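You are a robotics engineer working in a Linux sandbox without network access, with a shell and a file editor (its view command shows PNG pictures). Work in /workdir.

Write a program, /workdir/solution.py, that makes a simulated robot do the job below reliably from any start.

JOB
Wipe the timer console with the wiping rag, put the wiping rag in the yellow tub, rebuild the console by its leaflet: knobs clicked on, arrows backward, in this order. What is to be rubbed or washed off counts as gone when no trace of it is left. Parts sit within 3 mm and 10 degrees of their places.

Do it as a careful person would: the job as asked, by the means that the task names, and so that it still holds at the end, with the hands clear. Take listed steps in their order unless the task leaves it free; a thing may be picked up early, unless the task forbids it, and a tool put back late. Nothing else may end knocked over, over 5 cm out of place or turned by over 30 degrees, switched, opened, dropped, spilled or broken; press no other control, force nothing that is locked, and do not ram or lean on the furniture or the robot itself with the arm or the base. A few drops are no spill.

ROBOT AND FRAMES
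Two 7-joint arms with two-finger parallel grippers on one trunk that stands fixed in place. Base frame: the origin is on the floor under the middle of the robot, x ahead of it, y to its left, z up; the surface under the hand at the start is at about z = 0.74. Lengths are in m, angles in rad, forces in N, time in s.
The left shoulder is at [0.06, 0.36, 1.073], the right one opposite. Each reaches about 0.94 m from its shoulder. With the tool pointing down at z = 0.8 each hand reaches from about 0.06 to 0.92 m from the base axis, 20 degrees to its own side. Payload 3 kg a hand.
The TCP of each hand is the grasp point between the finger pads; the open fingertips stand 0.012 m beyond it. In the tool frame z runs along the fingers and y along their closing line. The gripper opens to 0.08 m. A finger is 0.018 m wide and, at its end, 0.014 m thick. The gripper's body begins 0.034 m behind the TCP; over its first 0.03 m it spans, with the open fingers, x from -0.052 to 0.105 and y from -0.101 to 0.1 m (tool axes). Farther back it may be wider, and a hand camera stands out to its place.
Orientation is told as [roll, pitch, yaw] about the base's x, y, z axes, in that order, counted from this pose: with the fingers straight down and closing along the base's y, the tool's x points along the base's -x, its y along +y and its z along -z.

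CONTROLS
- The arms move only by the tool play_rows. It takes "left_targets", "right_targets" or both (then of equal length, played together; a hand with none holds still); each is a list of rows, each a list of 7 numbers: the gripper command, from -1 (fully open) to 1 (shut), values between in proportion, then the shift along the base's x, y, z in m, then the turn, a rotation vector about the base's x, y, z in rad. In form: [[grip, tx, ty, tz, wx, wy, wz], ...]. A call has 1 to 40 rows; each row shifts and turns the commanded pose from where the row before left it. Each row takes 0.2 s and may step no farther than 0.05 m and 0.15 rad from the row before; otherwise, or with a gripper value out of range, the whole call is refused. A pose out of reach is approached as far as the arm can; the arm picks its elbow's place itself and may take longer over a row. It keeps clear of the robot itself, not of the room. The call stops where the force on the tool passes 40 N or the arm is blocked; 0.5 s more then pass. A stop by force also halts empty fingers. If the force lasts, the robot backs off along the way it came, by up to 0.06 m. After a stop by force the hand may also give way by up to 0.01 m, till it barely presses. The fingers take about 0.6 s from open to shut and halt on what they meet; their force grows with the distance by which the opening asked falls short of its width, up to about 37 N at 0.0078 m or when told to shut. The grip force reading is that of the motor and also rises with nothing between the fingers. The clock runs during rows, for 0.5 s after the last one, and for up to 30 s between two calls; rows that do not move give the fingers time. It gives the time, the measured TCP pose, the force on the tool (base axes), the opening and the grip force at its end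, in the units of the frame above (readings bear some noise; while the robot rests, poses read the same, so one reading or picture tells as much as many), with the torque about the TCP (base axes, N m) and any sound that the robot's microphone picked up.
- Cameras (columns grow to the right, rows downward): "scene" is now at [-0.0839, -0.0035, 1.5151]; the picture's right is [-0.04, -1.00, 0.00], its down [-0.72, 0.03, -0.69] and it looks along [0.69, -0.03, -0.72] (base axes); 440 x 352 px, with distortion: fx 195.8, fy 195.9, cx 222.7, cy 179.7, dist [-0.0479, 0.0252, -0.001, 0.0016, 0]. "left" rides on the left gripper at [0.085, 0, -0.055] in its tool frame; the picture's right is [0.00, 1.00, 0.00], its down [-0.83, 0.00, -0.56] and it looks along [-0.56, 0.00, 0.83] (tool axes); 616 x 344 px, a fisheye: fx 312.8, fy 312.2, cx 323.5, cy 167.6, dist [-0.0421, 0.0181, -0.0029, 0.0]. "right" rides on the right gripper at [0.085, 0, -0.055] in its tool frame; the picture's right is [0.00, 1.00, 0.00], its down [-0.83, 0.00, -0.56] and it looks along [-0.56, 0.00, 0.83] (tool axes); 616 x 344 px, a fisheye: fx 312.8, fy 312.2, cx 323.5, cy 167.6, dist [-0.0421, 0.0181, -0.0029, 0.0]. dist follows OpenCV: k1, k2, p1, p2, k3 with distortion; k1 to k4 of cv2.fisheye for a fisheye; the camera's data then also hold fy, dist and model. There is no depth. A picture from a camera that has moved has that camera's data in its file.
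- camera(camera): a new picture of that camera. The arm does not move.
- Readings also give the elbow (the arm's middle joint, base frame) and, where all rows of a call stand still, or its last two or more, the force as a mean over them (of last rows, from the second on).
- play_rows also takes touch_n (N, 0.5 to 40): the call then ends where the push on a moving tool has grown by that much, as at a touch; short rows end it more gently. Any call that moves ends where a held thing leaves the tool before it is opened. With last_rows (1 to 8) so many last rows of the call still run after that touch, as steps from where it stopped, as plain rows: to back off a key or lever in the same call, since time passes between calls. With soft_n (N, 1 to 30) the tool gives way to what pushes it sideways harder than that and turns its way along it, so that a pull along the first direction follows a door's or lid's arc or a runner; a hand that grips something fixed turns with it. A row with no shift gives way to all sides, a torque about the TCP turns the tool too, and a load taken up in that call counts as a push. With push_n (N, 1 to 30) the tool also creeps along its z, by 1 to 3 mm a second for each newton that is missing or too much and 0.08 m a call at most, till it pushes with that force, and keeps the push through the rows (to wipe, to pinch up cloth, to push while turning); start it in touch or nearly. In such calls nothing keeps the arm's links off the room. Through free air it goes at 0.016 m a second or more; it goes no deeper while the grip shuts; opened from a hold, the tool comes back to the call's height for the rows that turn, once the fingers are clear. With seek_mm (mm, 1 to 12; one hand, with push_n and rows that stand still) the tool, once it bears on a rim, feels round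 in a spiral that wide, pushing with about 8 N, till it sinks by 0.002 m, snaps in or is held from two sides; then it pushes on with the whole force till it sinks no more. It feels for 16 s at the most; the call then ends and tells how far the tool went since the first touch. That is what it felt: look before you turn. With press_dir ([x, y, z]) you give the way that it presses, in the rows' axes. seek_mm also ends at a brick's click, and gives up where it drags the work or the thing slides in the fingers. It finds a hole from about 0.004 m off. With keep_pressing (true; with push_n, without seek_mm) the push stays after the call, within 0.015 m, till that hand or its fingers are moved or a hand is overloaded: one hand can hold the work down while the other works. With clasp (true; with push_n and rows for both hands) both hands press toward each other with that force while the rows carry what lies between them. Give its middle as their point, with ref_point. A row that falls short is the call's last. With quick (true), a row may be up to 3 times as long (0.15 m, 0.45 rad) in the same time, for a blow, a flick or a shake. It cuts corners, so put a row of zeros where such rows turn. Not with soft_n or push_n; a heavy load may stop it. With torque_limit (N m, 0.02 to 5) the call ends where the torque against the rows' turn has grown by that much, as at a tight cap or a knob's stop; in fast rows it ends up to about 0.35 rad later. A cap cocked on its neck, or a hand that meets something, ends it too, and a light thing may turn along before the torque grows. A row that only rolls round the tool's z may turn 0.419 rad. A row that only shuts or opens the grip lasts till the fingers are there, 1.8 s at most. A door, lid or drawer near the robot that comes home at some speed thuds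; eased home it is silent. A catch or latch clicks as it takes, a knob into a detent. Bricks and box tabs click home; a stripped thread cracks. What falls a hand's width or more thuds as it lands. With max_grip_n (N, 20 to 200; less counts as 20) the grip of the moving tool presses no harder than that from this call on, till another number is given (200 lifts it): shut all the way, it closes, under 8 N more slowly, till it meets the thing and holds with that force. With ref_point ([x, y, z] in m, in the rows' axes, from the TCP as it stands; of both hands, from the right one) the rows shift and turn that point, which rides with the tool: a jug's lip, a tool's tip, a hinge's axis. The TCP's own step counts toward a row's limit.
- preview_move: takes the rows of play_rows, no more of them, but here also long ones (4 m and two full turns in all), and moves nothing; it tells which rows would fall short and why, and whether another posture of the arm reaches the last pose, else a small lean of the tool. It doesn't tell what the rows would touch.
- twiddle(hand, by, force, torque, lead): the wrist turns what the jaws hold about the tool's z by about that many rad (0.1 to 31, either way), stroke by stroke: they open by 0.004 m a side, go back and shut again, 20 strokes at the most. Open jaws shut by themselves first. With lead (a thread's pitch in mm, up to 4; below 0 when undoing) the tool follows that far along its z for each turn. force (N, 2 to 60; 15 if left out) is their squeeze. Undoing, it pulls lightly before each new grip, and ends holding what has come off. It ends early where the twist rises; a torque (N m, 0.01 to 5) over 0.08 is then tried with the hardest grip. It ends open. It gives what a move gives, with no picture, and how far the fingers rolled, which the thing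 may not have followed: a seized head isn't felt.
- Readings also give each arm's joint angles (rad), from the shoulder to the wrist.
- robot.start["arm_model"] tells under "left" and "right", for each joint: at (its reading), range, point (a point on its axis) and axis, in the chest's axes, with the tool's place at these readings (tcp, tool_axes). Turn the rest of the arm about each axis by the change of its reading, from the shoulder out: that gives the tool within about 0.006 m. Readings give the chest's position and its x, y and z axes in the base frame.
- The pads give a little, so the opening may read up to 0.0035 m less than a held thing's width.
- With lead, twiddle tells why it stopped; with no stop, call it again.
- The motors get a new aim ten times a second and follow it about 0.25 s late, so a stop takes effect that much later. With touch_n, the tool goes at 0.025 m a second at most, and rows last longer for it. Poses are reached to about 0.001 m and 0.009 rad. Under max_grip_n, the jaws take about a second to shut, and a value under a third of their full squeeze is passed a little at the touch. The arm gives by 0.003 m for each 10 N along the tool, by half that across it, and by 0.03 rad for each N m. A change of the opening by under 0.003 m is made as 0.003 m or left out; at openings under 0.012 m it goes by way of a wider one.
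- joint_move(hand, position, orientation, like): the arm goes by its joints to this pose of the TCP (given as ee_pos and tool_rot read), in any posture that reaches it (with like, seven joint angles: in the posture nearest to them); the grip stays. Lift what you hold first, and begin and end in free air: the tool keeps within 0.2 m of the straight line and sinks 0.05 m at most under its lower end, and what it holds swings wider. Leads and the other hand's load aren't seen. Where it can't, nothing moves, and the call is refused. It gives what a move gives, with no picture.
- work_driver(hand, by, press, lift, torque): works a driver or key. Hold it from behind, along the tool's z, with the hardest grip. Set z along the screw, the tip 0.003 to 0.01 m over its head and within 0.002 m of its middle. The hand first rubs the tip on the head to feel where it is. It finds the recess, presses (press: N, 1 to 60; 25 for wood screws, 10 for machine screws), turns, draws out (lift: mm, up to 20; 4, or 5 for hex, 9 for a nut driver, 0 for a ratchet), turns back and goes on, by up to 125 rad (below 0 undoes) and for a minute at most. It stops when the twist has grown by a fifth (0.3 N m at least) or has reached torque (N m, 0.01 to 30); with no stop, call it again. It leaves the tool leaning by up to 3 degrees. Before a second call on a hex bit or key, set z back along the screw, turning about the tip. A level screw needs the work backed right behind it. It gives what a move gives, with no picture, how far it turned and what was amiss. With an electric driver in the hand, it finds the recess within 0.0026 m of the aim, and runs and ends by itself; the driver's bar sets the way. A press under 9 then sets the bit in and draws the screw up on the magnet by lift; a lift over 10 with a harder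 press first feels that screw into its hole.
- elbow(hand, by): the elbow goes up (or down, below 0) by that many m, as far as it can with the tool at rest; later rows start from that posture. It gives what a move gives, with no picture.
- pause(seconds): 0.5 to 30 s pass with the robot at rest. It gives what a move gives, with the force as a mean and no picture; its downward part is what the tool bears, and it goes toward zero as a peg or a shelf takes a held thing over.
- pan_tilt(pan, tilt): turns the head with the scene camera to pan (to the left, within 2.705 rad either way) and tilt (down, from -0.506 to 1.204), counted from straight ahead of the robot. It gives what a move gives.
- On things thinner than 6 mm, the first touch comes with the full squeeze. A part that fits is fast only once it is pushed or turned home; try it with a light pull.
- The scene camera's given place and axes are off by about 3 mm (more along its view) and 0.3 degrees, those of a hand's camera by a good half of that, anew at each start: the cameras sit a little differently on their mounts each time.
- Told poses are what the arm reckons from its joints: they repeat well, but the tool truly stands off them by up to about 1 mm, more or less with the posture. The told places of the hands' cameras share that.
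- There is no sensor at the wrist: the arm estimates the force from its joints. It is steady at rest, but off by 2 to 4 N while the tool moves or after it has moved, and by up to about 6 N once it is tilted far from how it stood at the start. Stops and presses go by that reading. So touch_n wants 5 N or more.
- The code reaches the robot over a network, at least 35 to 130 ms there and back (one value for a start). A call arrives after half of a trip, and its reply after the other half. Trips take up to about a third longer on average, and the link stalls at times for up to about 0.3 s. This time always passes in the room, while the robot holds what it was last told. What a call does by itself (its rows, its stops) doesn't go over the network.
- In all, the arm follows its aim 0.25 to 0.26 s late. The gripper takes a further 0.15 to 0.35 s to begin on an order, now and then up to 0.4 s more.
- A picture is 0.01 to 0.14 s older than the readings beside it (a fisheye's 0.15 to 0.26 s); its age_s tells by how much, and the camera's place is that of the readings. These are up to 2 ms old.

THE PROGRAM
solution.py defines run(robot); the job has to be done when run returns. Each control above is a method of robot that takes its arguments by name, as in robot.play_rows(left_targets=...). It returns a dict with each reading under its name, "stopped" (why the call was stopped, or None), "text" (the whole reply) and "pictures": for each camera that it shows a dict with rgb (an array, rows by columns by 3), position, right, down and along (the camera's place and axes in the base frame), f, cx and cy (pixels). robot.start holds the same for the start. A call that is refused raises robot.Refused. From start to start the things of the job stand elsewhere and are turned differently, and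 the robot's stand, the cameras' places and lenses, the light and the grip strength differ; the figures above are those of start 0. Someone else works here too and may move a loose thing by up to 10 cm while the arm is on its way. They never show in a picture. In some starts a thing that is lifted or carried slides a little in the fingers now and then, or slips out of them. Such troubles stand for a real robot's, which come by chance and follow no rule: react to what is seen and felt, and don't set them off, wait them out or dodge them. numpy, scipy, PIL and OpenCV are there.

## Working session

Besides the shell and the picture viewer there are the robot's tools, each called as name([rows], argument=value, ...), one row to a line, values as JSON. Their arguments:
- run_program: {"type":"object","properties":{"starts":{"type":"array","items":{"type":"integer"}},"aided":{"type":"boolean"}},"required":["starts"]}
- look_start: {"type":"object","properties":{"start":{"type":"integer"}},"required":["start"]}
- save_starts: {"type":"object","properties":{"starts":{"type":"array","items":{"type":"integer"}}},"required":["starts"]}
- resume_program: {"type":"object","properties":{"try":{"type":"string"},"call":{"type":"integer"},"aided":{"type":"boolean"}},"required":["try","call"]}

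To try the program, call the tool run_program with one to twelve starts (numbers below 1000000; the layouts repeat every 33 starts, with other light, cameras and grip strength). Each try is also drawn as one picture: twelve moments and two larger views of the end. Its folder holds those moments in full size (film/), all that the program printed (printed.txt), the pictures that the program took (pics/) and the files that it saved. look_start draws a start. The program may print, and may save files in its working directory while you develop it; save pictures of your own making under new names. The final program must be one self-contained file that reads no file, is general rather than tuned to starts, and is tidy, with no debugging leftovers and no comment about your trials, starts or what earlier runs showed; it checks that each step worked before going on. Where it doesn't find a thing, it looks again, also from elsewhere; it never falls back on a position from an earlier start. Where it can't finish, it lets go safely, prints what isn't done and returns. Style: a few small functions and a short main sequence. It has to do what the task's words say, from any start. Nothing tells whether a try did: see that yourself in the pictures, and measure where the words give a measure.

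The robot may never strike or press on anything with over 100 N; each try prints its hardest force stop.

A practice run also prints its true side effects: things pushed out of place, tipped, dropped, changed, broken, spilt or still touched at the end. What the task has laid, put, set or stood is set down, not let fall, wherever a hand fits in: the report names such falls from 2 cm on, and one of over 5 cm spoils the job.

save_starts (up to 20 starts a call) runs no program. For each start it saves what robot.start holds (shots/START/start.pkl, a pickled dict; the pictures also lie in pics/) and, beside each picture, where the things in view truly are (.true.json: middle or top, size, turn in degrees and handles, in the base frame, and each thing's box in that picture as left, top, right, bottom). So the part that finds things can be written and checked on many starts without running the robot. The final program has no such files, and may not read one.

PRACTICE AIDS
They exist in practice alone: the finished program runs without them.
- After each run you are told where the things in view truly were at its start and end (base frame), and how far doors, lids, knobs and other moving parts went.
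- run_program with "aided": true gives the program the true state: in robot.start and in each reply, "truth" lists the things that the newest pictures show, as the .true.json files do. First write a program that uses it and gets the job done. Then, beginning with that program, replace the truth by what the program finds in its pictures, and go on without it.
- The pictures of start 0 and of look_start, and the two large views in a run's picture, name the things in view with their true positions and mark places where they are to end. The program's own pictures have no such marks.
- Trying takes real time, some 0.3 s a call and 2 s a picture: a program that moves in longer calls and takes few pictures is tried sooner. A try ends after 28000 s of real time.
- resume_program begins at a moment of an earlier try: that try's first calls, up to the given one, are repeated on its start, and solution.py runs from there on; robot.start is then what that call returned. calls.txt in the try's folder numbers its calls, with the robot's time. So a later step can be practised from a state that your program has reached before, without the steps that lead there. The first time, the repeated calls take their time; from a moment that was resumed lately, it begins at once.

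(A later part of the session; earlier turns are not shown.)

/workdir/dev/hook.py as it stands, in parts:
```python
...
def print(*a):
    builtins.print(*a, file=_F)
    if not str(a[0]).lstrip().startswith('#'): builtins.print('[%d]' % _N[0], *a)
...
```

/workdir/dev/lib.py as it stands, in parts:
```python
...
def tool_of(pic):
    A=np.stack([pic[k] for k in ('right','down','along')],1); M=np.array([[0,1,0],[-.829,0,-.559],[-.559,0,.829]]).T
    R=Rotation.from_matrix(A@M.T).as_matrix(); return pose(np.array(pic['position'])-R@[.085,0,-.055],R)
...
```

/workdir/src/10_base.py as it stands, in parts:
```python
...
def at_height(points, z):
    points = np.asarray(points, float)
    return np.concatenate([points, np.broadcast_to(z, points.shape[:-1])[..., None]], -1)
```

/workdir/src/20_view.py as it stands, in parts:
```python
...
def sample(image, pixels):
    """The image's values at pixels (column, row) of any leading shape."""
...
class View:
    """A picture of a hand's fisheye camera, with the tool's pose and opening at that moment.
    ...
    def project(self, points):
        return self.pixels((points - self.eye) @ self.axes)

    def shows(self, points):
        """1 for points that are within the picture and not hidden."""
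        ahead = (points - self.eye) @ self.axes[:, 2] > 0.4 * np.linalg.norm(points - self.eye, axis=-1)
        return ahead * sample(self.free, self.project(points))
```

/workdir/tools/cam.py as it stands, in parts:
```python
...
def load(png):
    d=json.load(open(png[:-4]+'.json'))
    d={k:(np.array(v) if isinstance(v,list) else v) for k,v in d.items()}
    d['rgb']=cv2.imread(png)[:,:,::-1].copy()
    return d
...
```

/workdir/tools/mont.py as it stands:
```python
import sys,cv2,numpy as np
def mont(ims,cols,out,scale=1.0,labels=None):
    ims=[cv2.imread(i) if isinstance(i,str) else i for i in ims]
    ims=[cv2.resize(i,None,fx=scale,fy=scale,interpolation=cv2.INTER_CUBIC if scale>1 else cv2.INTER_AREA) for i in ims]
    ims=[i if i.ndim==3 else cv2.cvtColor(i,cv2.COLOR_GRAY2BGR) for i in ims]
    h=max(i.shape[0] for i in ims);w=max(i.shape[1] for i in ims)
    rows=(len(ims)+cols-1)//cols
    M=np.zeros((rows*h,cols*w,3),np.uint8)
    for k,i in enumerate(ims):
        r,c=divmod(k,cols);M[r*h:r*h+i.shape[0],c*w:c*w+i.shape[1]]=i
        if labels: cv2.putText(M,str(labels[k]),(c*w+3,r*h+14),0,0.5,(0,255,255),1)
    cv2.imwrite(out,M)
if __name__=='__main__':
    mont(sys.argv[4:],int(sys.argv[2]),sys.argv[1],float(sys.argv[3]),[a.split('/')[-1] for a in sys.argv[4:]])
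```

View /workdir/v/p.png

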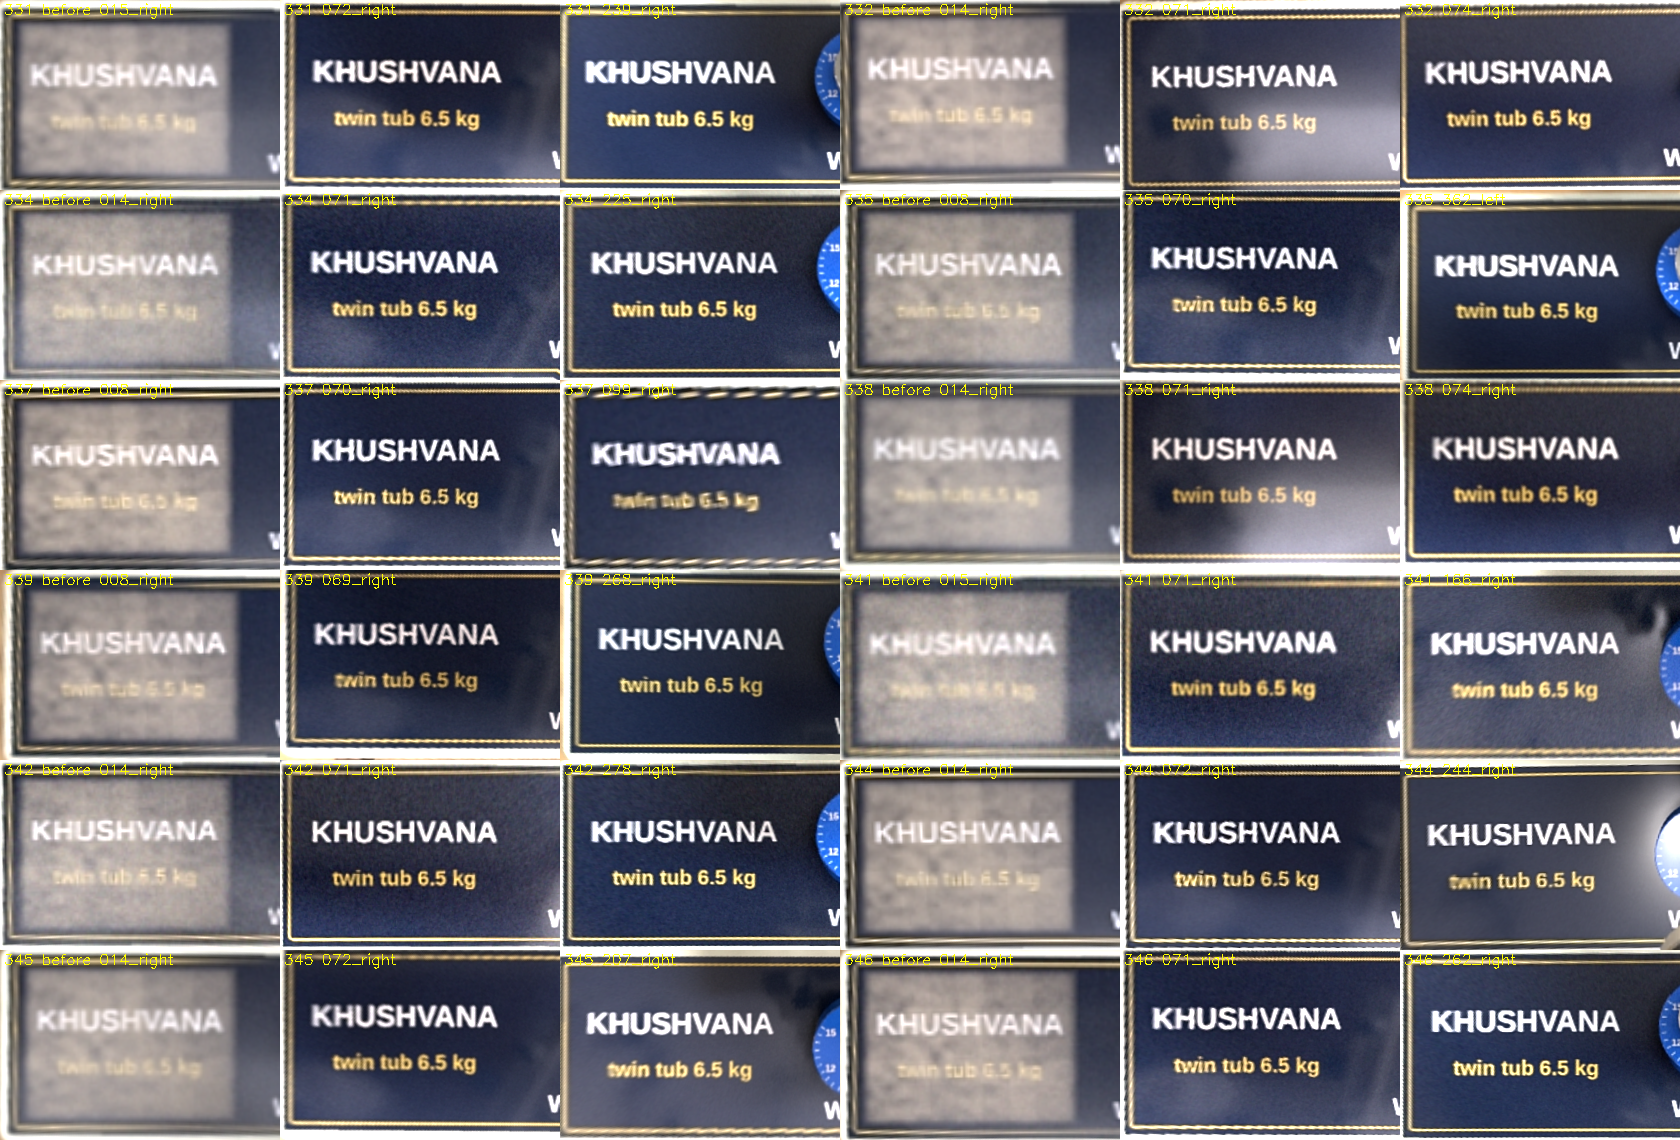

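run_program(starts=[348,349,350,352,353,354,356,357,359,360,362])

```text
start 348: the program ran to its end; ended at 356 s after 211 calls; force stops 0; side effects: none; picture: runs/040_start348/film.png
truly, at the start (base frame, m): wiping rag middle [0.62, 0.322, 0.756], its own corners [[0.69, 0.297, 0.742], [0.693, 0.375, 0.755], [0.551, 0.344, 0.741], [0.644, 0.332, 0.76]], 23% lying open; timer console middle [0.59, -0.3, 0.785], turned -90.0 degrees; rag tub top [0.583, 0.13, 0.744], turned -90.0 degrees; blue dial middle [0.769, -0.149, 0.756], turned 150.0 degrees; green dial middle [0.732, -0.017, 0.756], turned -99.0 degrees; red dial middle [0.747, -0.371, 0.756], turned 171.0 degrees; timer knob middle [0.764, -0.26, 0.763], turned 68.0 degrees; timer knob middle [0.693, -0.446, 0.763], turned -24.0 degrees; timer knob middle [0.758, -0.519, 0.763], turned 80.0 degrees; yellow tub middle [0.583, 0.13, 0.767], turned -90.0 degrees; yellow t-shirt middle [0.826, 0.156, 0.775], its own corners (two of the hem, then the upper outer ends) [[0.921, 0.17, 0.742], [0.835, 0.19, 0.742], [0.749, 0.223, 0.741], [0.865, 0.069, 0.741]], the middle of its top edge [0.74, 0.106, 0.749], 22% lying open; console parts board middle [0.645, -0.3, 0.753], turned -90.0 degrees
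truly, at the end (base frame, m): wiping rag middle [0.593, 0.142, 0.763], its own corners [[0.587, 0.078, 0.753], [0.669, 0.118, 0.758], [0.589, 0.185, 0.752], [0.605, 0.144, 0.792]], 19% lying open; timer console middle [0.591, -0.3, 0.785], turned -90.0 degrees; rag tub top [0.583, 0.13, 0.744], turned -90.0 degrees; blue dial middle [0.596, -0.254, 0.796], turned -90.0 degrees; green dial middle [0.597, -0.341, 0.796], turned -90.0 degrees; red dial middle [0.597, -0.426, 0.796], turned -91.0 degrees; timer knob middle [0.597, -0.255, 0.812], turned -89.0 degrees; timer knob middle [0.597, -0.425, 0.812], turned -90.0 degrees; timer knob middle [0.597, -0.34, 0.812], turned -90.0 degrees; door middle [0.15, 0.772, 0.999], turned to 0.0 degrees (shut 0.0, open 100.0)
truly, parts that move: door turns from 0 (shut) to 100 (open) degrees: 0 at the start, 0 to 0 on the way, 0 at the end
Done.

start 349: the program ran to its end; ended at 364 s after 207 calls; force stops 0; side effects: none; picture: runs/040_start349/film.png
truly, at the start (base frame, m): wiping rag middle [0.62, 0.522, 0.756], its own corners [[0.69, 0.497, 0.742], [0.693, 0.575, 0.755], [0.551, 0.544, 0.741], [0.644, 0.532, 0.76]], 23% lying open; timer console middle [0.59, -0.1, 0.785], turned -90.0 degrees; rag tub top [0.608, 0.318, 0.744], turned -89.0 degrees; blue dial middle [0.756, 0.041, 0.756], turned -3.0 degrees; green dial middle [0.727, 0.166, 0.756], turned 88.0 degrees; red dial middle [0.747, -0.132, 0.756], turned -73.0 degrees; timer knob middle [0.754, -0.021, 0.763], turned 175.0 degrees; timer knob middle [0.714, -0.264, 0.763], turned 50.0 degrees; timer knob middle [0.796, -0.361, 0.751], turned -140.0 degrees; console parts board middle [0.645, -0.1, 0.753], turned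 -90.0 degrees; yellow tub middle [0.608, 0.318, 0.767], turned -89.0 degrees; yellow t-shirt middle [0.826, 0.356, 0.775], its own corners (two of the hem, then the upper outer ends) [[0.921, 0.37, 0.742], [0.835, 0.39, 0.742], [0.749, 0.423, 0.741], [0.865, 0.269, 0.741]], the middle of its top edge [0.74, 0.306, 0.749], 22% lying open; console leaflet middle [0.925, -0.092, 0.873], turned -91.0 degrees
truly, at the end (base frame, m): wiping rag middle [0.608, 0.332, 0.763], its own corners [[0.663, 0.294, 0.745], [0.688, 0.328, 0.749], [0.576, 0.398, 0.745], [0.619, 0.324, 0.796]], 17% lying open; timer console middle [0.591, -0.1, 0.785], turned -90.0 degrees; rag tub top [0.608, 0.318, 0.744], turned -89.0 degrees; blue dial middle [0.597, -0.056, 0.796], turned -90.0 degrees; green dial middle [0.597, -0.141, 0.796], turned -91.0 degrees; red dial middle [0.596, -0.225, 0.796], turned -90.0 degrees; timer knob middle [0.597, -0.225, 0.812], turned -90.0 degrees; timer knob middle [0.597, -0.14, 0.812], turned -91.0 degrees; timer knob middle [0.597, -0.055, 0.812], turned -90.0 degrees
Done.

start 350: the program ran to its end; ended at 452 s after 276 calls; force stops 0; side effects: none; picture: runs/040_start350/film.png
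truly, at the start (base frame, m): wiping rag middle [0.62, 0.422, 0.756], its own corners [[0.69, 0.397, 0.742], [0.693, 0.475, 0.755], [0.551, 0.444, 0.741], [0.644, 0.431, 0.76]], 23% lying open; timer console middle [0.59, -0.2, 0.785], turned -90.0 degrees; rag tub top [0.605, 0.224, 0.744], turned -94.0 degrees; blue dial middle [0.779, -0.047, 0.755], turned -92.0 degrees; green dial middle [0.861, 0.067, 0.744], turned -35.0 degrees; red dial middle [0.692, -0.2, 0.756], turned 86.0 degrees; timer knob middle [0.717, -0.116, 0.763], turned 72.0 degrees; timer knob middle [0.769, -0.322, 0.763], turned -144.0 degrees; timer knob middle [0.727, -0.499, 0.763], turned -130.0 degrees; yellow tub middle [0.605, 0.224, 0.767], turned -94.0 degrees; console parts board middle [0.645, -0.2, 0.753], turned -90.0 degrees; console leaflet middle [0.927, -0.206, 0.873], turned -88.0 degrees; yellow t-shirt middle [0.826, 0.256, 0.775], its own corners (two of the hem, then the upper outer ends) [[0.922, 0.27, 0.742], [0.835, 0.29, 0.742], [0.75, 0.323, 0.741], [0.865, 0.169, 0.741]], the middle of its top edge [0.74, 0.206, 0.749], 22% lying open
truly, at the end (base frame, m): wiping rag middle [0.614, 0.24, 0.764], its own corners [[0.638, 0.178, 0.753], [0.69, 0.228, 0.752], [0.61, 0.274, 0.751], [0.627, 0.241, 0.792]], 18% lying open; timer console middle [0.59, -0.199, 0.785], turned -90.0 degrees; rag tub top [0.605, 0.224, 0.744], turned -94.0 degrees; blue dial middle [0.596, -0.154, 0.796], turned -90.0 degrees; green dial middle [0.596, -0.24, 0.796], turned -90.0 degrees; red dial middle [0.596, -0.324, 0.796], turned -90.0 degrees; timer knob middle [0.596, -0.154, 0.812], turned -90.0 degrees; timer knob middle [0.596, -0.239, 0.812], turned -90.0 degrees;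 timer knob middle [0.596, -0.324, 0.812], turned -90.0 degrees; door middle [0.151, 0.872, 0.999], turned to 0.0 degrees (shut 0.0, open 100.0)
truly, parts that move: door turns from 0 (shut) to 100 (open) degrees: 0 at the start, 0 to 0 on the way, 0 at the end
mount: the blue dial slipped out of the hand
Done.

start 352: the program ran to its end; ended at 327 s after 202 calls; force stops 0; side effects: none; picture: runs/040_start352/film.png
truly, at the start (base frame, m): wiping rag middle [0.67, 0.422, 0.756], its own corners [[0.74, 0.397, 0.742], [0.743, 0.475, 0.755], [0.601, 0.444, 0.741], [0.694, 0.431, 0.76]], 23% lying open; timer console middle [0.64, -0.2, 0.785], turned -90.0 degrees; rag tub top [0.657, 0.204, 0.744], turned -90.0 degrees; blue dial middle [0.773, -0.05, 0.756], turned -55.0 degrees; green dial middle [0.697, 0.071, 0.756], turned -90.0 degrees; red dial middle [0.765, -0.246, 0.756], turned 108.0 degrees; timer knob middle [0.779, -0.148, 0.763], turned -31.0 degrees; timer knob middle [0.806, -0.338, 0.763], turned -167.0 degrees; timer knob middle [0.809, -0.447, 0.763], turned -35.0 degrees; yellow tub middle [0.657, 0.204, 0.767], turned -90.0 degrees; yellow t-shirt middle [0.876, 0.256, 0.775], its own corners (two of the hem, then the upper outer ends) [[0.972, 0.27, 0.742], [0.885, 0.29, 0.742], [0.8, 0.323, 0.741], [0.915, 0.169, 0.741]], the middle of its top edge [0.79, 0.206, 0.749], 22% lying open; console parts board middle [0.695, -0.2, 0.753], turned -90.0 degrees
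truly, at the end (base frame, m): wiping rag middle [0.661, 0.215, 0.763], its own corners [[0.716, 0.167, 0.745], [0.743, 0.214, 0.754], [0.639, 0.285, 0.745], [0.672, 0.218, 0.793]], 18% lying open; timer console middle [0.641, -0.2, 0.785], turned -90.0 degrees; rag tub top [0.657, 0.204, 0.744], turned -90.0 degrees; blue dial middle [0.647, -0.155, 0.796], turned -90.0 degrees; green dial middle [0.647, -0.239, 0.796], turned -91.0 degrees; red dial middle [0.647, -0.324, 0.796], turned -90.0 degrees; timer knob middle [0.647, -0.24, 0.812], turned -90.0 degrees; timer knob middle [0.647, -0.325, 0.812], turned -90.0 degrees; timer knob middle [0.647, -0.155, 0.812], turned -90.0 degrees; door middle [0.201, 0.872, 0.999], turned to 0.0 degrees (shut 0.0, open 100.0)
truly, parts that move: door turns from 0 (shut) to 100 (open) degrees: 0 at the start, 0 to 0 on the way, 0 at the end
Done.

start 353: the program ran to its end; ended at 392 s after 242 calls; force stops 0; side effects: none; picture: runs/040_start353/film.png
truly, at the start (base frame, m): wiping rag middle [0.67, 0.422, 0.756], its own corners [[0.74, 0.397, 0.742], [0.743, 0.475, 0.755], [0.601, 0.444, 0.741], [0.694, 0.432, 0.76]], 23% lying open; timer console middle [0.64, -0.2, 0.785], turned -90.0 degrees; rag tub top [0.638, 0.216, 0.744], turned -93.0 degrees; blue dial middle [0.83, -0.041, 0.755], turned 168.0 degrees; green dial middle [0.813, 0.041, 0.756], turned -134.0 degrees; red dial middle [0.787, -0.206, 0.756], turned -59.0 degrees; timer knob middle [0.809, -0.132, 0.763], turned 115.0 degrees; timer knob middle [0.751, -0.345, 0.763], turned -159.0 degrees; timer knob middle [0.694, -0.477, 0.763], turned -150.0 degrees; yellow tub middle [0.638, 0.216, 0.767], turned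 -93.0 degrees; yellow t-shirt middle [0.876, 0.256, 0.775], its own corners (two of the hem, then the upper outer ends) [[0.971, 0.27, 0.742], [0.885, 0.29, 0.742], [0.799, 0.323, 0.741], [0.915, 0.169, 0.741]], the middle of its top edge [0.79, 0.206, 0.749], 22% lying open; console parts board middle [0.695, -0.2, 0.753], turned -90.0 degrees
truly, at the end (base frame, m): wiping rag middle [0.644, 0.233, 0.762], its own corners [[0.702, 0.198, 0.745], [0.722, 0.234, 0.756], [0.65, 0.244, 0.745], [0.649, 0.243, 0.796]], 19% lying open; timer console middle [0.641, -0.2, 0.785], turned -90.0 degrees; rag tub top [0.638, 0.216, 0.744], turned -93.0 degrees; blue dial middle [0.647, -0.156, 0.796], turned -89.0 degrees; green dial middle [0.647, -0.24, 0.796], turned -90.0 degrees; red dial middle [0.646, -0.325, 0.796], turned -91.0 degrees; timer knob middle [0.647, -0.155, 0.812], turned -90.0 degrees; timer knob middle [0.647, -0.325, 0.812], turned -90.0 degrees; timer knob middle [0.647, -0.24, 0.812], turned -90.0 degrees; door middle [0.2, 0.872, 0.999], turned to 0.0 degrees (shut 0.0, open 100.0)
truly, parts that move: door turns from 0 (shut) to 100 (open) degrees: 0 at the start, 0 to 0 on the way, 0 at the end
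Done.

start 354: the program ran to its end; ended at 466 s after 278 calls; force stops 0; side effects: none; picture: runs/040_start354/film.png
truly, at the start (base frame, m): wiping rag middle [0.62, 0.422, 0.756], its own corners [[0.69, 0.397, 0.742], [0.693, 0.475, 0.755], [0.551, 0.444, 0.741], [0.644, 0.431, 0.76]], 23% lying open; timer console middle [0.59, -0.2, 0.785], turned -90.0 degrees; rag tub top [0.598, 0.22, 0.744], turned -94.0 degrees; blue dial middle [0.733, 0.006, 0.756], turned -84.0 degrees; green dial middle [0.774, 0.102, 0.754], turned -129.0 degrees; red dial middle [0.862, -0.491, 0.744], turned -15.0 degrees; timer knob middle [0.753, -0.13, 0.763], turned 143.0 degrees; timer knob middle [0.788, -0.343, 0.757], turned -94.0 degrees; timer knob middle [0.69, -0.378, 0.763], turned 31.0 degrees; yellow tub middle [0.598, 0.22, 0.767], turned -94.0 degrees; console parts board middle [0.645, -0.2, 0.753], turned -90.0 degrees; yellow t-shirt middle [0.826, 0.256, 0.775], its own corners (two of the hem, then the upper outer ends) [[0.922, 0.27, 0.742], [0.835, 0.29, 0.742], [0.75, 0.323, 0.741], [0.865, 0.169, 0.741]], the middle of its top edge [0.74, 0.206, 0.749], 22% lying open
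truly, at the end (base frame, m): wiping rag middle [0.608, 0.234, 0.763], its own corners [[0.637, 0.178, 0.748], [0.68, 0.221, 0.756], [0.615, 0.246, 0.75], [0.616, 0.233, 0.791]], 19% lying open; timer console middle [0.589, -0.202, 0.785], turned -90.0 degrees; rag tub top [0.598, 0.22, 0.744], turned -94.0 degrees; blue dial middle [0.595, -0.157, 0.796], turned -94.0 degrees; green dial middle [0.595, -0.242, 0.796], turned -90.0 degrees; red dial middle [0.595, -0.327, 0.796], turned -89.0 degrees; timer knob middle [0.594, -0.157, 0.812], turned -90.0 degrees; timer knob middle [0.595, -0.242, 0.812], turned -90.0 degrees; timer knob middle [0.595, -0.327, 0.812], turned -90.0 degrees; door middle [0.151, 0.872, 0.999], turned to 0.0 degrees (shut 0.0, open 100.0)
truly, parts that move: door turns from 0 (shut) to 100 (open) degrees: 0 at the start, 0 to 0 on the way, 0 at the end
mount: a finger met something at the green dial
Done.

start 356: the program ran to its end; ended at 380 s after 228 calls; force stops 0; side effects: none; picture: runs/040_start356/film.png
truly, at the start (base frame, m): wiping rag middle [0.67, 0.422, 0.756], its own corners [[0.74, 0.397, 0.742], [0.743, 0.475, 0.755], [0.601, 0.444, 0.741], [0.694, 0.431, 0.76]], 23% lying open; timer console middle [0.64, -0.2, 0.785], turned -90.0 degrees; rag tub top [0.65, 0.229, 0.744], turned -102.0 degrees; blue dial middle [0.754, -0.2, 0.756], turned -93.0 degrees; green dial middle [0.832, -0.065, 0.754], turned 5.0 degrees; red dial middle [0.743, -0.287, 0.756], turned 87.0 degrees; timer knob middle [0.821, -0.184, 0.763], turned -55.0 degrees; timer knob middle [0.805, -0.35, 0.763], turned 17.0 degrees; timer knob middle [0.855, -0.444, 0.751], turned -59.0 degrees; yellow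 tub middle [0.65, 0.229, 0.767], turned -102.0 degrees
truly, at the end (base frame, m): wiping rag middle [0.648, 0.238, 0.765], its own corners [[0.685, 0.195, 0.745], [0.735, 0.215, 0.757], [0.625, 0.253, 0.745], [0.672, 0.222, 0.777]], 16% lying open; timer console middle [0.641, -0.2, 0.785], turned -90.0 degrees; rag tub top [0.65, 0.229, 0.744], turned -102.0 degrees; blue dial middle [0.647, -0.155, 0.796], turned -91.0 degrees; green dial middle [0.647, -0.239, 0.796], turned -92.0 degrees; red dial middle [0.647, -0.325, 0.796], turned -90.0 degrees; timer knob middle [0.647, -0.325, 0.812], turned -90.0 degrees; timer knob middle [0.647, -0.155, 0.812], turned -90.0 degrees; timer knob middle [0.647, -0.24, 0.812], turned -91.0 degrees; door middle [0.201, 0.872, 0.999], turned to 0.0 degrees (shut 0.0, open 100.0)
truly, parts that move: door turns from 0 (shut) to 100 (open) degrees: 0 at the start, 0 to 0 on the way, 0 at the end
Done.

start 357: the program ran to its end; ended at 403 s after 226 calls; force stops 0; side effects: none; picture: runs/040_start357/film.png
truly, at the start (base frame, m): wiping rag middle [0.72, 0.422, 0.756], its own corners [[0.79, 0.397, 0.742], [0.793, 0.475, 0.755], [0.651, 0.444, 0.741], [0.744, 0.431, 0.76]], 23% lying open; timer console middle [0.69, -0.2, 0.785], turned -90.0 degrees; rag tub top [0.686, 0.216, 0.744], turned -90.0 degrees; blue dial middle [0.823, -0.05, 0.756], turned -55.0 degrees; green dial middle [0.869, 0.065, 0.756], turned 21.0 degrees; red dial middle [0.822, -0.23, 0.756], turned 171.0 degrees; timer knob middle [0.828, -0.159, 0.763], turned 156.0 degrees; timer knob middle [0.798, -0.349, 0.763], turned -43.0 degrees; timer knob middle [0.832, -0.497, 0.763], turned 11.0 degrees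; yellow tub middle [0.686, 0.216, 0.767], turned -90.0 degrees; yellow t-shirt middle [0.926, 0.256, 0.775], its own corners (two of the hem, then the upper outer ends) [[1.022, 0.27, 0.742], [0.935, 0.29, 0.742], [0.85, 0.323, 0.741], [0.965, 0.169, 0.741]], the middle of its top edge [0.84, 0.206, 0.749], 22% lying open; console parts board middle [0.745, -0.2, 0.753], turned -90.0 degrees
truly, at the end (base frame, m): wiping rag middle [0.689, 0.23, 0.763], its own corners [[0.721, 0.171, 0.75], [0.76, 0.225, 0.752], [0.681, 0.263, 0.745], [0.701, 0.23, 0.789]], 18% lying open; timer console middle [0.691, -0.199, 0.785], turned -90.0 degrees; rag tub top [0.686, 0.216, 0.744], turned -90.0 degrees; blue dial middle [0.696, -0.154, 0.796], turned -91.0 degrees; green dial middle [0.697, -0.24, 0.796], turned -89.0 degrees; red dial middle [0.697, -0.324, 0.796], turned -90.0 degrees; timer knob middle [0.697, -0.154, 0.812], turned -90.0 degrees; timer knob middle [0.697, -0.239, 0.812], turned -90.0 degrees; timer knob middle [0.697, -0.324, 0.812], turned -89.0 degrees; door middle [0.251, 0.872, 0.999], turned to 0.0 degrees (shut 0.0, open 100.0)
truly, parts that move: door turns from 0 (shut) to 100 (open) degrees: 0 at the start, 0 to 0 on the way, 0 at the end
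Done.

start 359: the program ran to its end; ended at 508 s after 296 calls; force stops 0; side effects: none; picture: runs/040_start359/film.png
truly, at the start (base frame, m): wiping rag middle [0.67, 0.422, 0.756], its own corners [[0.74, 0.397, 0.742], [0.743, 0.475, 0.755], [0.601, 0.444, 0.741], [0.694, 0.431, 0.76]], 23% lying open; timer console middle [0.64, -0.2, 0.785], turned -90.0 degrees; rag tub top [0.624, 0.21, 0.744], turned -95.0 degrees; blue dial middle [0.832, -0.08, 0.754], turned -5.0 degrees; green dial middle [0.805, 0.064, 0.756], turned 110.0 degrees; red dial middle [0.772, -0.246, 0.756], turned -24.0 degrees; timer knob middle [0.851, -0.149, 0.756], turned -83.0 degrees; timer knob middle [0.852, -0.445, 0.751], turned 165.0 degrees; timer knob middle [0.788, -0.51, 0.758], turned -76.0 degrees; yellow tub middle [0.624, 0.21, 0.767], turned -95.0 degrees; console parts board middle [0.695, -0.2, 0.753], turned -90.0 degrees
truly, at the end (base frame, m): wiping rag middle [0.632, 0.222, 0.763], its own corners [[0.674, 0.172, 0.745], [0.708, 0.194, 0.759], [0.638, 0.26, 0.751], [0.644, 0.22, 0.791]], 18% lying open; timer console middle [0.641, -0.2, 0.785], turned -90.0 degrees; rag tub top [0.624, 0.21, 0.744], turned -95.0 degrees; blue dial middle [0.647, -0.155, 0.796], turned -91.0 degrees; green dial middle [0.647, -0.24, 0.796], turned -89.0 degrees; red dial middle [0.647, -0.326, 0.796], turned -90.0 degrees; timer knob middle [0.647, -0.155, 0.812], turned -90.0 degrees; timer knob middle [0.647, -0.24, 0.812], turned -90.0 degrees; timer knob middle [0.647, -0.325, 0.812], turned -90.0 degrees; door middle [0.201, 0.872, 0.999], turned to 0.0 degrees (shut 0.0, open 100.0)
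truly, parts that move: door turns from 0 (shut) to 100 (open) degrees: 0 at the start, 0 to 0 on the way, 0 at the end
Done.

start 360: the program ran to its end; ended at 358 s after 208 calls; force stops 0; side effects: none; picture: runs/040_start360/film.png
truly, at the start (base frame, m): wiping rag middle [0.67, 0.372, 0.756], its own corners [[0.74, 0.347, 0.742], [0.743, 0.425, 0.755], [0.601, 0.394, 0.741], [0.694, 0.382, 0.76]], 23% lying open; timer console middle [0.64, -0.25, 0.785], turned -90.0 degrees; rag tub top [0.658, 0.174, 0.744], turned -83.0 degrees; blue dial middle [0.752, -0.12, 0.756], turned -176.0 degrees; green dial middle [0.783, 0.022, 0.756], turned 77.0 degrees; red dial middle [0.798, -0.336, 0.756], turned -143.0 degrees; timer knob middle [0.802, -0.221, 0.763], turned 81.0 degrees; timer knob middle [0.817, -0.417, 0.763], turned -87.0 degrees; timer knob middle [0.705, -0.534, 0.763], turned -48.0 degrees; console parts board middle [0.695, -0.25, 0.753], turned -90.0 degrees; yellow tub middle [0.658, 0.174, 0.767], turned -83.0 degrees; yellow t-shirt middle [0.876, 0.206, 0.775], its own corners (two of the hem, then the upper outer ends) [[0.971, 0.22, 0.742], [0.885, 0.24, 0.742], [0.799, 0.273, 0.741], [0.915, 0.119, 0.741]], the middle of its top edge [0.79, 0.156, 0.749], 22% lying open
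truly, at the end (base frame, m): wiping rag middle [0.664, 0.179, 0.762], its own corners [[0.683, 0.109, 0.745], [0.726, 0.145, 0.745], [0.668, 0.252, 0.745], [0.68, 0.17, 0.788]], 20% lying open; timer console middle [0.641, -0.25, 0.785], turned -90.0 degrees; rag tub top [0.658, 0.174, 0.744], turned -83.0 degrees; blue dial middle [0.647, -0.205, 0.796], turned -93.0 degrees; green dial middle [0.647, -0.29, 0.796], turned -90.0 degrees; red dial middle [0.647, -0.375, 0.796], turned -91.0 degrees; timer knob middle [0.647, -0.205, 0.812], turned -90.0 degrees; timer knob middle [0.647, -0.29, 0.812], turned -90.0 degrees; timer knob middle [0.647, -0.375, 0.812], turned -90.0 degrees; door middle [0.2, 0.822, 0.999], turned to 0.0 degrees (shut 0.0, open 100.0)
truly, parts that move: door turns from 0 (shut) to 100 (open) degrees: 0 at the start, 0 to 0 on the way, 0 at the end
Done.

start 362: the program ran to its end; ended at 432 s after 266 calls; force stops 0; side effects: none; picture: runs/040_start362/film.png
truly, at the start (base frame, m): wiping rag middle [0.62, 0.422, 0.756], its own corners [[0.69, 0.397, 0.742], [0.693, 0.475, 0.755], [0.551, 0.444, 0.741], [0.644, 0.432, 0.76]], 23% lying open; timer console middle [0.59, -0.2, 0.785], turned -90.0 degrees; rag tub top [0.575, 0.234, 0.744], turned -97.0 degrees; blue dial middle [0.763, -0.03, 0.756], turned -62.0 degrees; green dial middle [0.717, 0.088, 0.756], turned 2.0 degrees; red dial middle [0.724, -0.301, 0.756], turned 159.0 degrees; timer knob middle [0.686, -0.124, 0.763], turned -121.0 degrees; timer knob middle [0.803, -0.403, 0.756], turned -94.0 degrees; timer knob middle [0.702, -0.419, 0.763], turned -37.0 degrees; yellow tub middle [0.575, 0.234, 0.767], turned -97.0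 degrees; console parts board middle [0.645, -0.2, 0.753], turned -90.0 degrees; yellow t-shirt middle [0.826, 0.256, 0.775], its own corners (two of the hem, then the upper outer ends) [[0.921, 0.27, 0.742], [0.835, 0.29, 0.742], [0.749, 0.323, 0.741], [0.865, 0.169, 0.741]], the middle of its top edge [0.74, 0.206, 0.749], 22% lying open; console leaflet middle [0.914, -0.2, 0.873], turned -89.0 degrees
truly, at the end (base frame, m): wiping rag middle [0.572, 0.243, 0.761], its own corners [[0.579, 0.191, 0.746], [0.639, 0.206, 0.753], [0.571, 0.258, 0.745], [0.584, 0.213, 0.785]], 17% lying open; timer console middle [0.591, -0.2, 0.785], turned -90.0 degrees; rag tub top [0.575, 0.234, 0.744], turned -97.0 degrees; blue dial middle [0.597, -0.155, 0.796], turned -90.0 degrees; green dial middle [0.597, -0.24, 0.796], turned -90.0 degrees; red dial middle [0.597, -0.325, 0.796], turned -90.0 degrees; timer knob middle [0.597, -0.325, 0.812], turned -90.0 degrees; timer knob middle [0.597, -0.155, 0.812], turned -90.0 degrees; timer knob middle [0.597, -0.24, 0.812], turned -90.0 degrees; door middle [0.15, 0.872, 0.999], turned to 0.0 degrees (shut 0.0, open 100.0)
truly, parts that move: door turns from 0 (shut) to 100 (open) degrees: 0 at the start, 0 to 0 on the way, 0 at the end
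mount: the knob slipped out of the hand
Done.
```

```bash
cd /workdir/dev; python3 face.py 040 348:.591,-.3,-90 349:.591,-.1,-90 350:.59,-.199,-90 352:.641,-.2,-90 353:.641,-.2,-90 354:.589,-.202,-90 356:.641,-.2,-90 357:.691,-.199,-90 359:.641,-.2,-90 360:.641,-.25,-90 362:.591,-.2,-90; cp ../v/p.png ../v/dust040.png
cat > tubs.py <<'EOF'
from lib import *
import json,os
from PIL import Image
T={330:(.599,.134),347:(.597,.228),351:(.589,.325),340:(.705,.176),355:(.68,.126),361:(.686,.165),333:(.659,.265),336:(.591,.21),343:(.601,.116),358:(.575,.259),
331:(.601,.211),332:(.643,.17),334:(.602,.129),335:(.598,.224),337:(.642,.277),338:(.598,.222),339:(.652,.264),341:(.592,.155),342:(.601,.115),344:(.642,.156),345:(.59,.125),346:(.624,.163),
348:(.583,.13),349:(.608,.318),350:(.605,.224),352:(.657,.204),353:(.638,.216),354:(.598,.22),356:(.65,.229),357:(.686,.216),359:(.624,.21),360:(.658,.174),362:(.575,.234)}
ims=[];lab=[]
for s,c in sorted(T.items()):
    d=glob.glob(f'/workdir/runs/0[34]*_start{s}')[-1]; best=None
    g=np.stack(np.meshgrid(np.linspace(.13,-.13,200),np.linspace(.13,-.13,200)),-1)[...,::-1]; P=at_height(g+c,.795)
    for f in sorted(glob.glob(d+'/pics/*_[lr]*.png')):
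        if not 80<int(os.path.basename(f)[:3])<190: continue
        j=json.load(open(f[:-4]+'.json')); j={k:(np.array(v) if isinstance(v,list) else v) for k,v in j.items()}
        if j['position'][2]<1.12: continue
        j['rgb']=np.array(Image.open(f).convert('RGB')); w=View(j,tool_of(j),0.08,[])
        q=w.shows(P[30:171:20,30:171:20]).mean()-np.linalg.norm(w.eye[:2]-c)+1e-4*int(os.path.basename(f)[:3])
        if best is None or q>best[0]: best=(q,w,os.path.basename(f)[:-4])
    w=best[1]; ims.append(np.uint8(np.clip(sample(w.image,w.project(P))[:,:,::-1]*300,0,255))); lab.append(f'{s} {best[2]}')
mont(ims,7,'/workdir/v/tubs.png',1.0,lab)
EOF
python3 tubs.py
```

```text
(no output)
```

View /workdir/v/dust040.png

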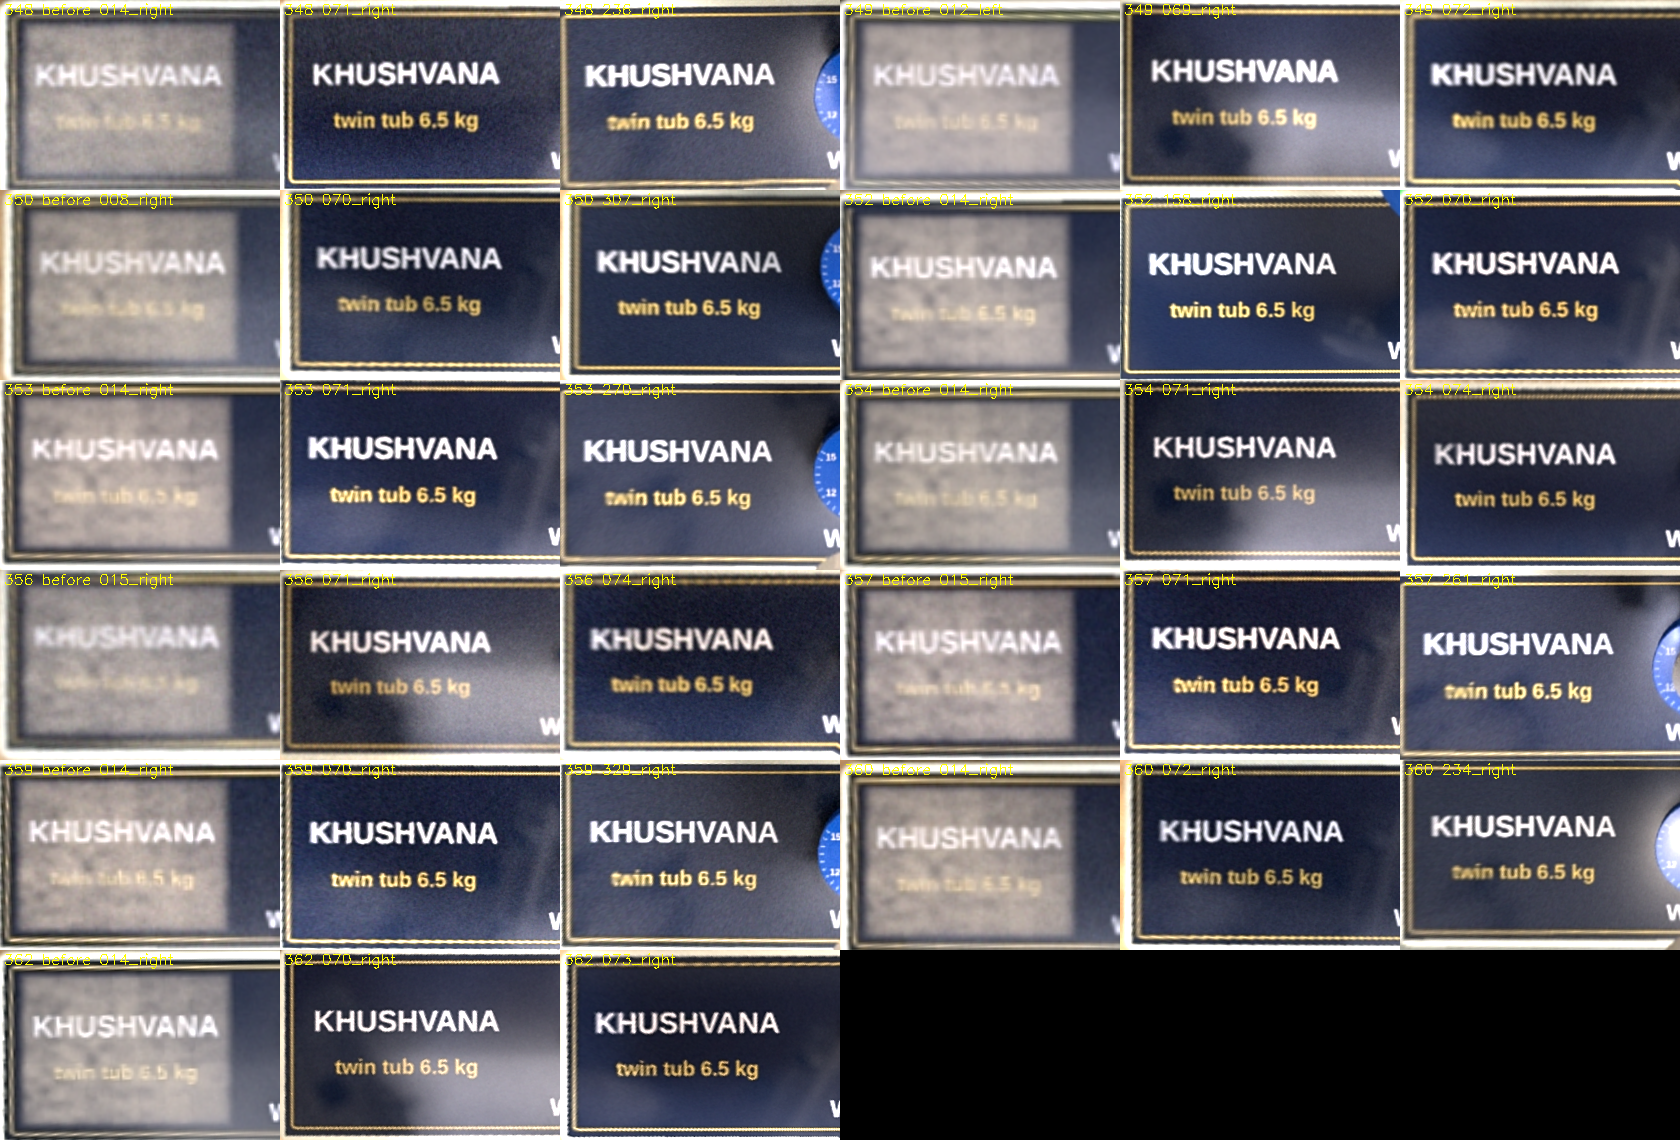

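View /workdir/v/tubs.png

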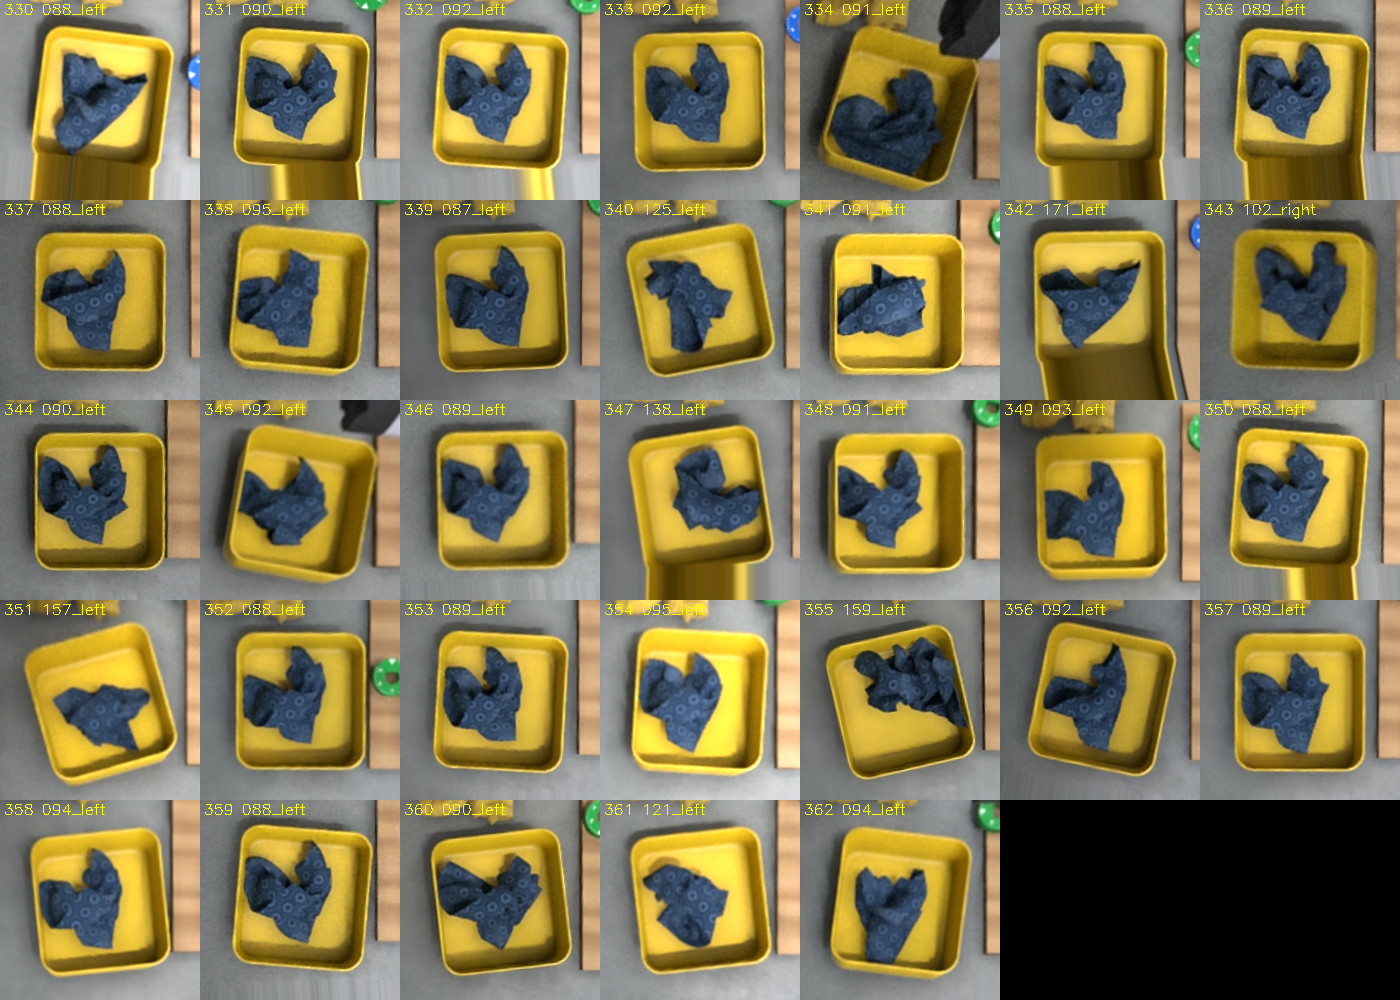

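```bash
cd /workdir; for d in runs/038_* runs/039_* runs/040_*; do cmp -s solution.py $d/solution.py || echo DIFFERS $d; done; cat runs/038_*/printed.txt runs/039_*/printed.txt runs/040_*/printed.txt | sed 's/Done\./Done.\n/g' | grep . | sort | uniq -c
grep -n -i -E "truth|pickle|\bopen\(|debug|start [0-9]|TODO" solution.py; grep -n "^import\|^from\|print(" solution.py
python3 - <<'EOF'
import ast,re
s=open('/workdir/solution.py').read(); t=ast.parse(s)
names=[n.name for n in ast.walk(t) if isinstance(n,(ast.FunctionDef,ast.ClassDef))]+[x.id for n in t.body if isinstance(n,ast.Assign) for g in n.targets for x in ast.walk(g) if isinstance(x,ast.Name)]
print('unused:',[n for n in names if len(re.findall(r'\b'+n+r'\b',s))<2])
EOF
```

```text
     33 Done.
      1 mount: a finger met something at the blue dial
      1 mount: a finger met something at the green dial
      1 mount: the blue dial slipped out of the hand
      2 mount: the green dial slipped out of the hand
      1 mount: the jaws missed the knob
      3 mount: the knob slipped out of the hand
      1 mount: the red dial slipped out of the hand
6:import contextlib
7:import itertools
9:import cv2
10:import numpy as np
11:from scipy.spatial.transform import Rotation
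374:    def footprint(cls, points):
382:        self.add(self.footprint(points), points[:, 2].max())
462:    on_board = Heights.footprint(board)
547:        return Heights.footprint(place(self.tub, at_height(rectangle(0.085 + margin, 0.09 + margin), 0)))
550:        return Heights.footprint(place(self.console, at_height(rectangle(0.23 + margin, 0.06 + margin), 0)))
554:        return Heights.footprint(self.board)[self.over_console(0)].mean() < 0.9
1400:            print(f"{step.__name__}: {trouble}")
1415:    print("Not done: " + "; ".join(bench.amiss + left) if bench.amiss or left else "Done.")
unused: ['run', '__call__']
```

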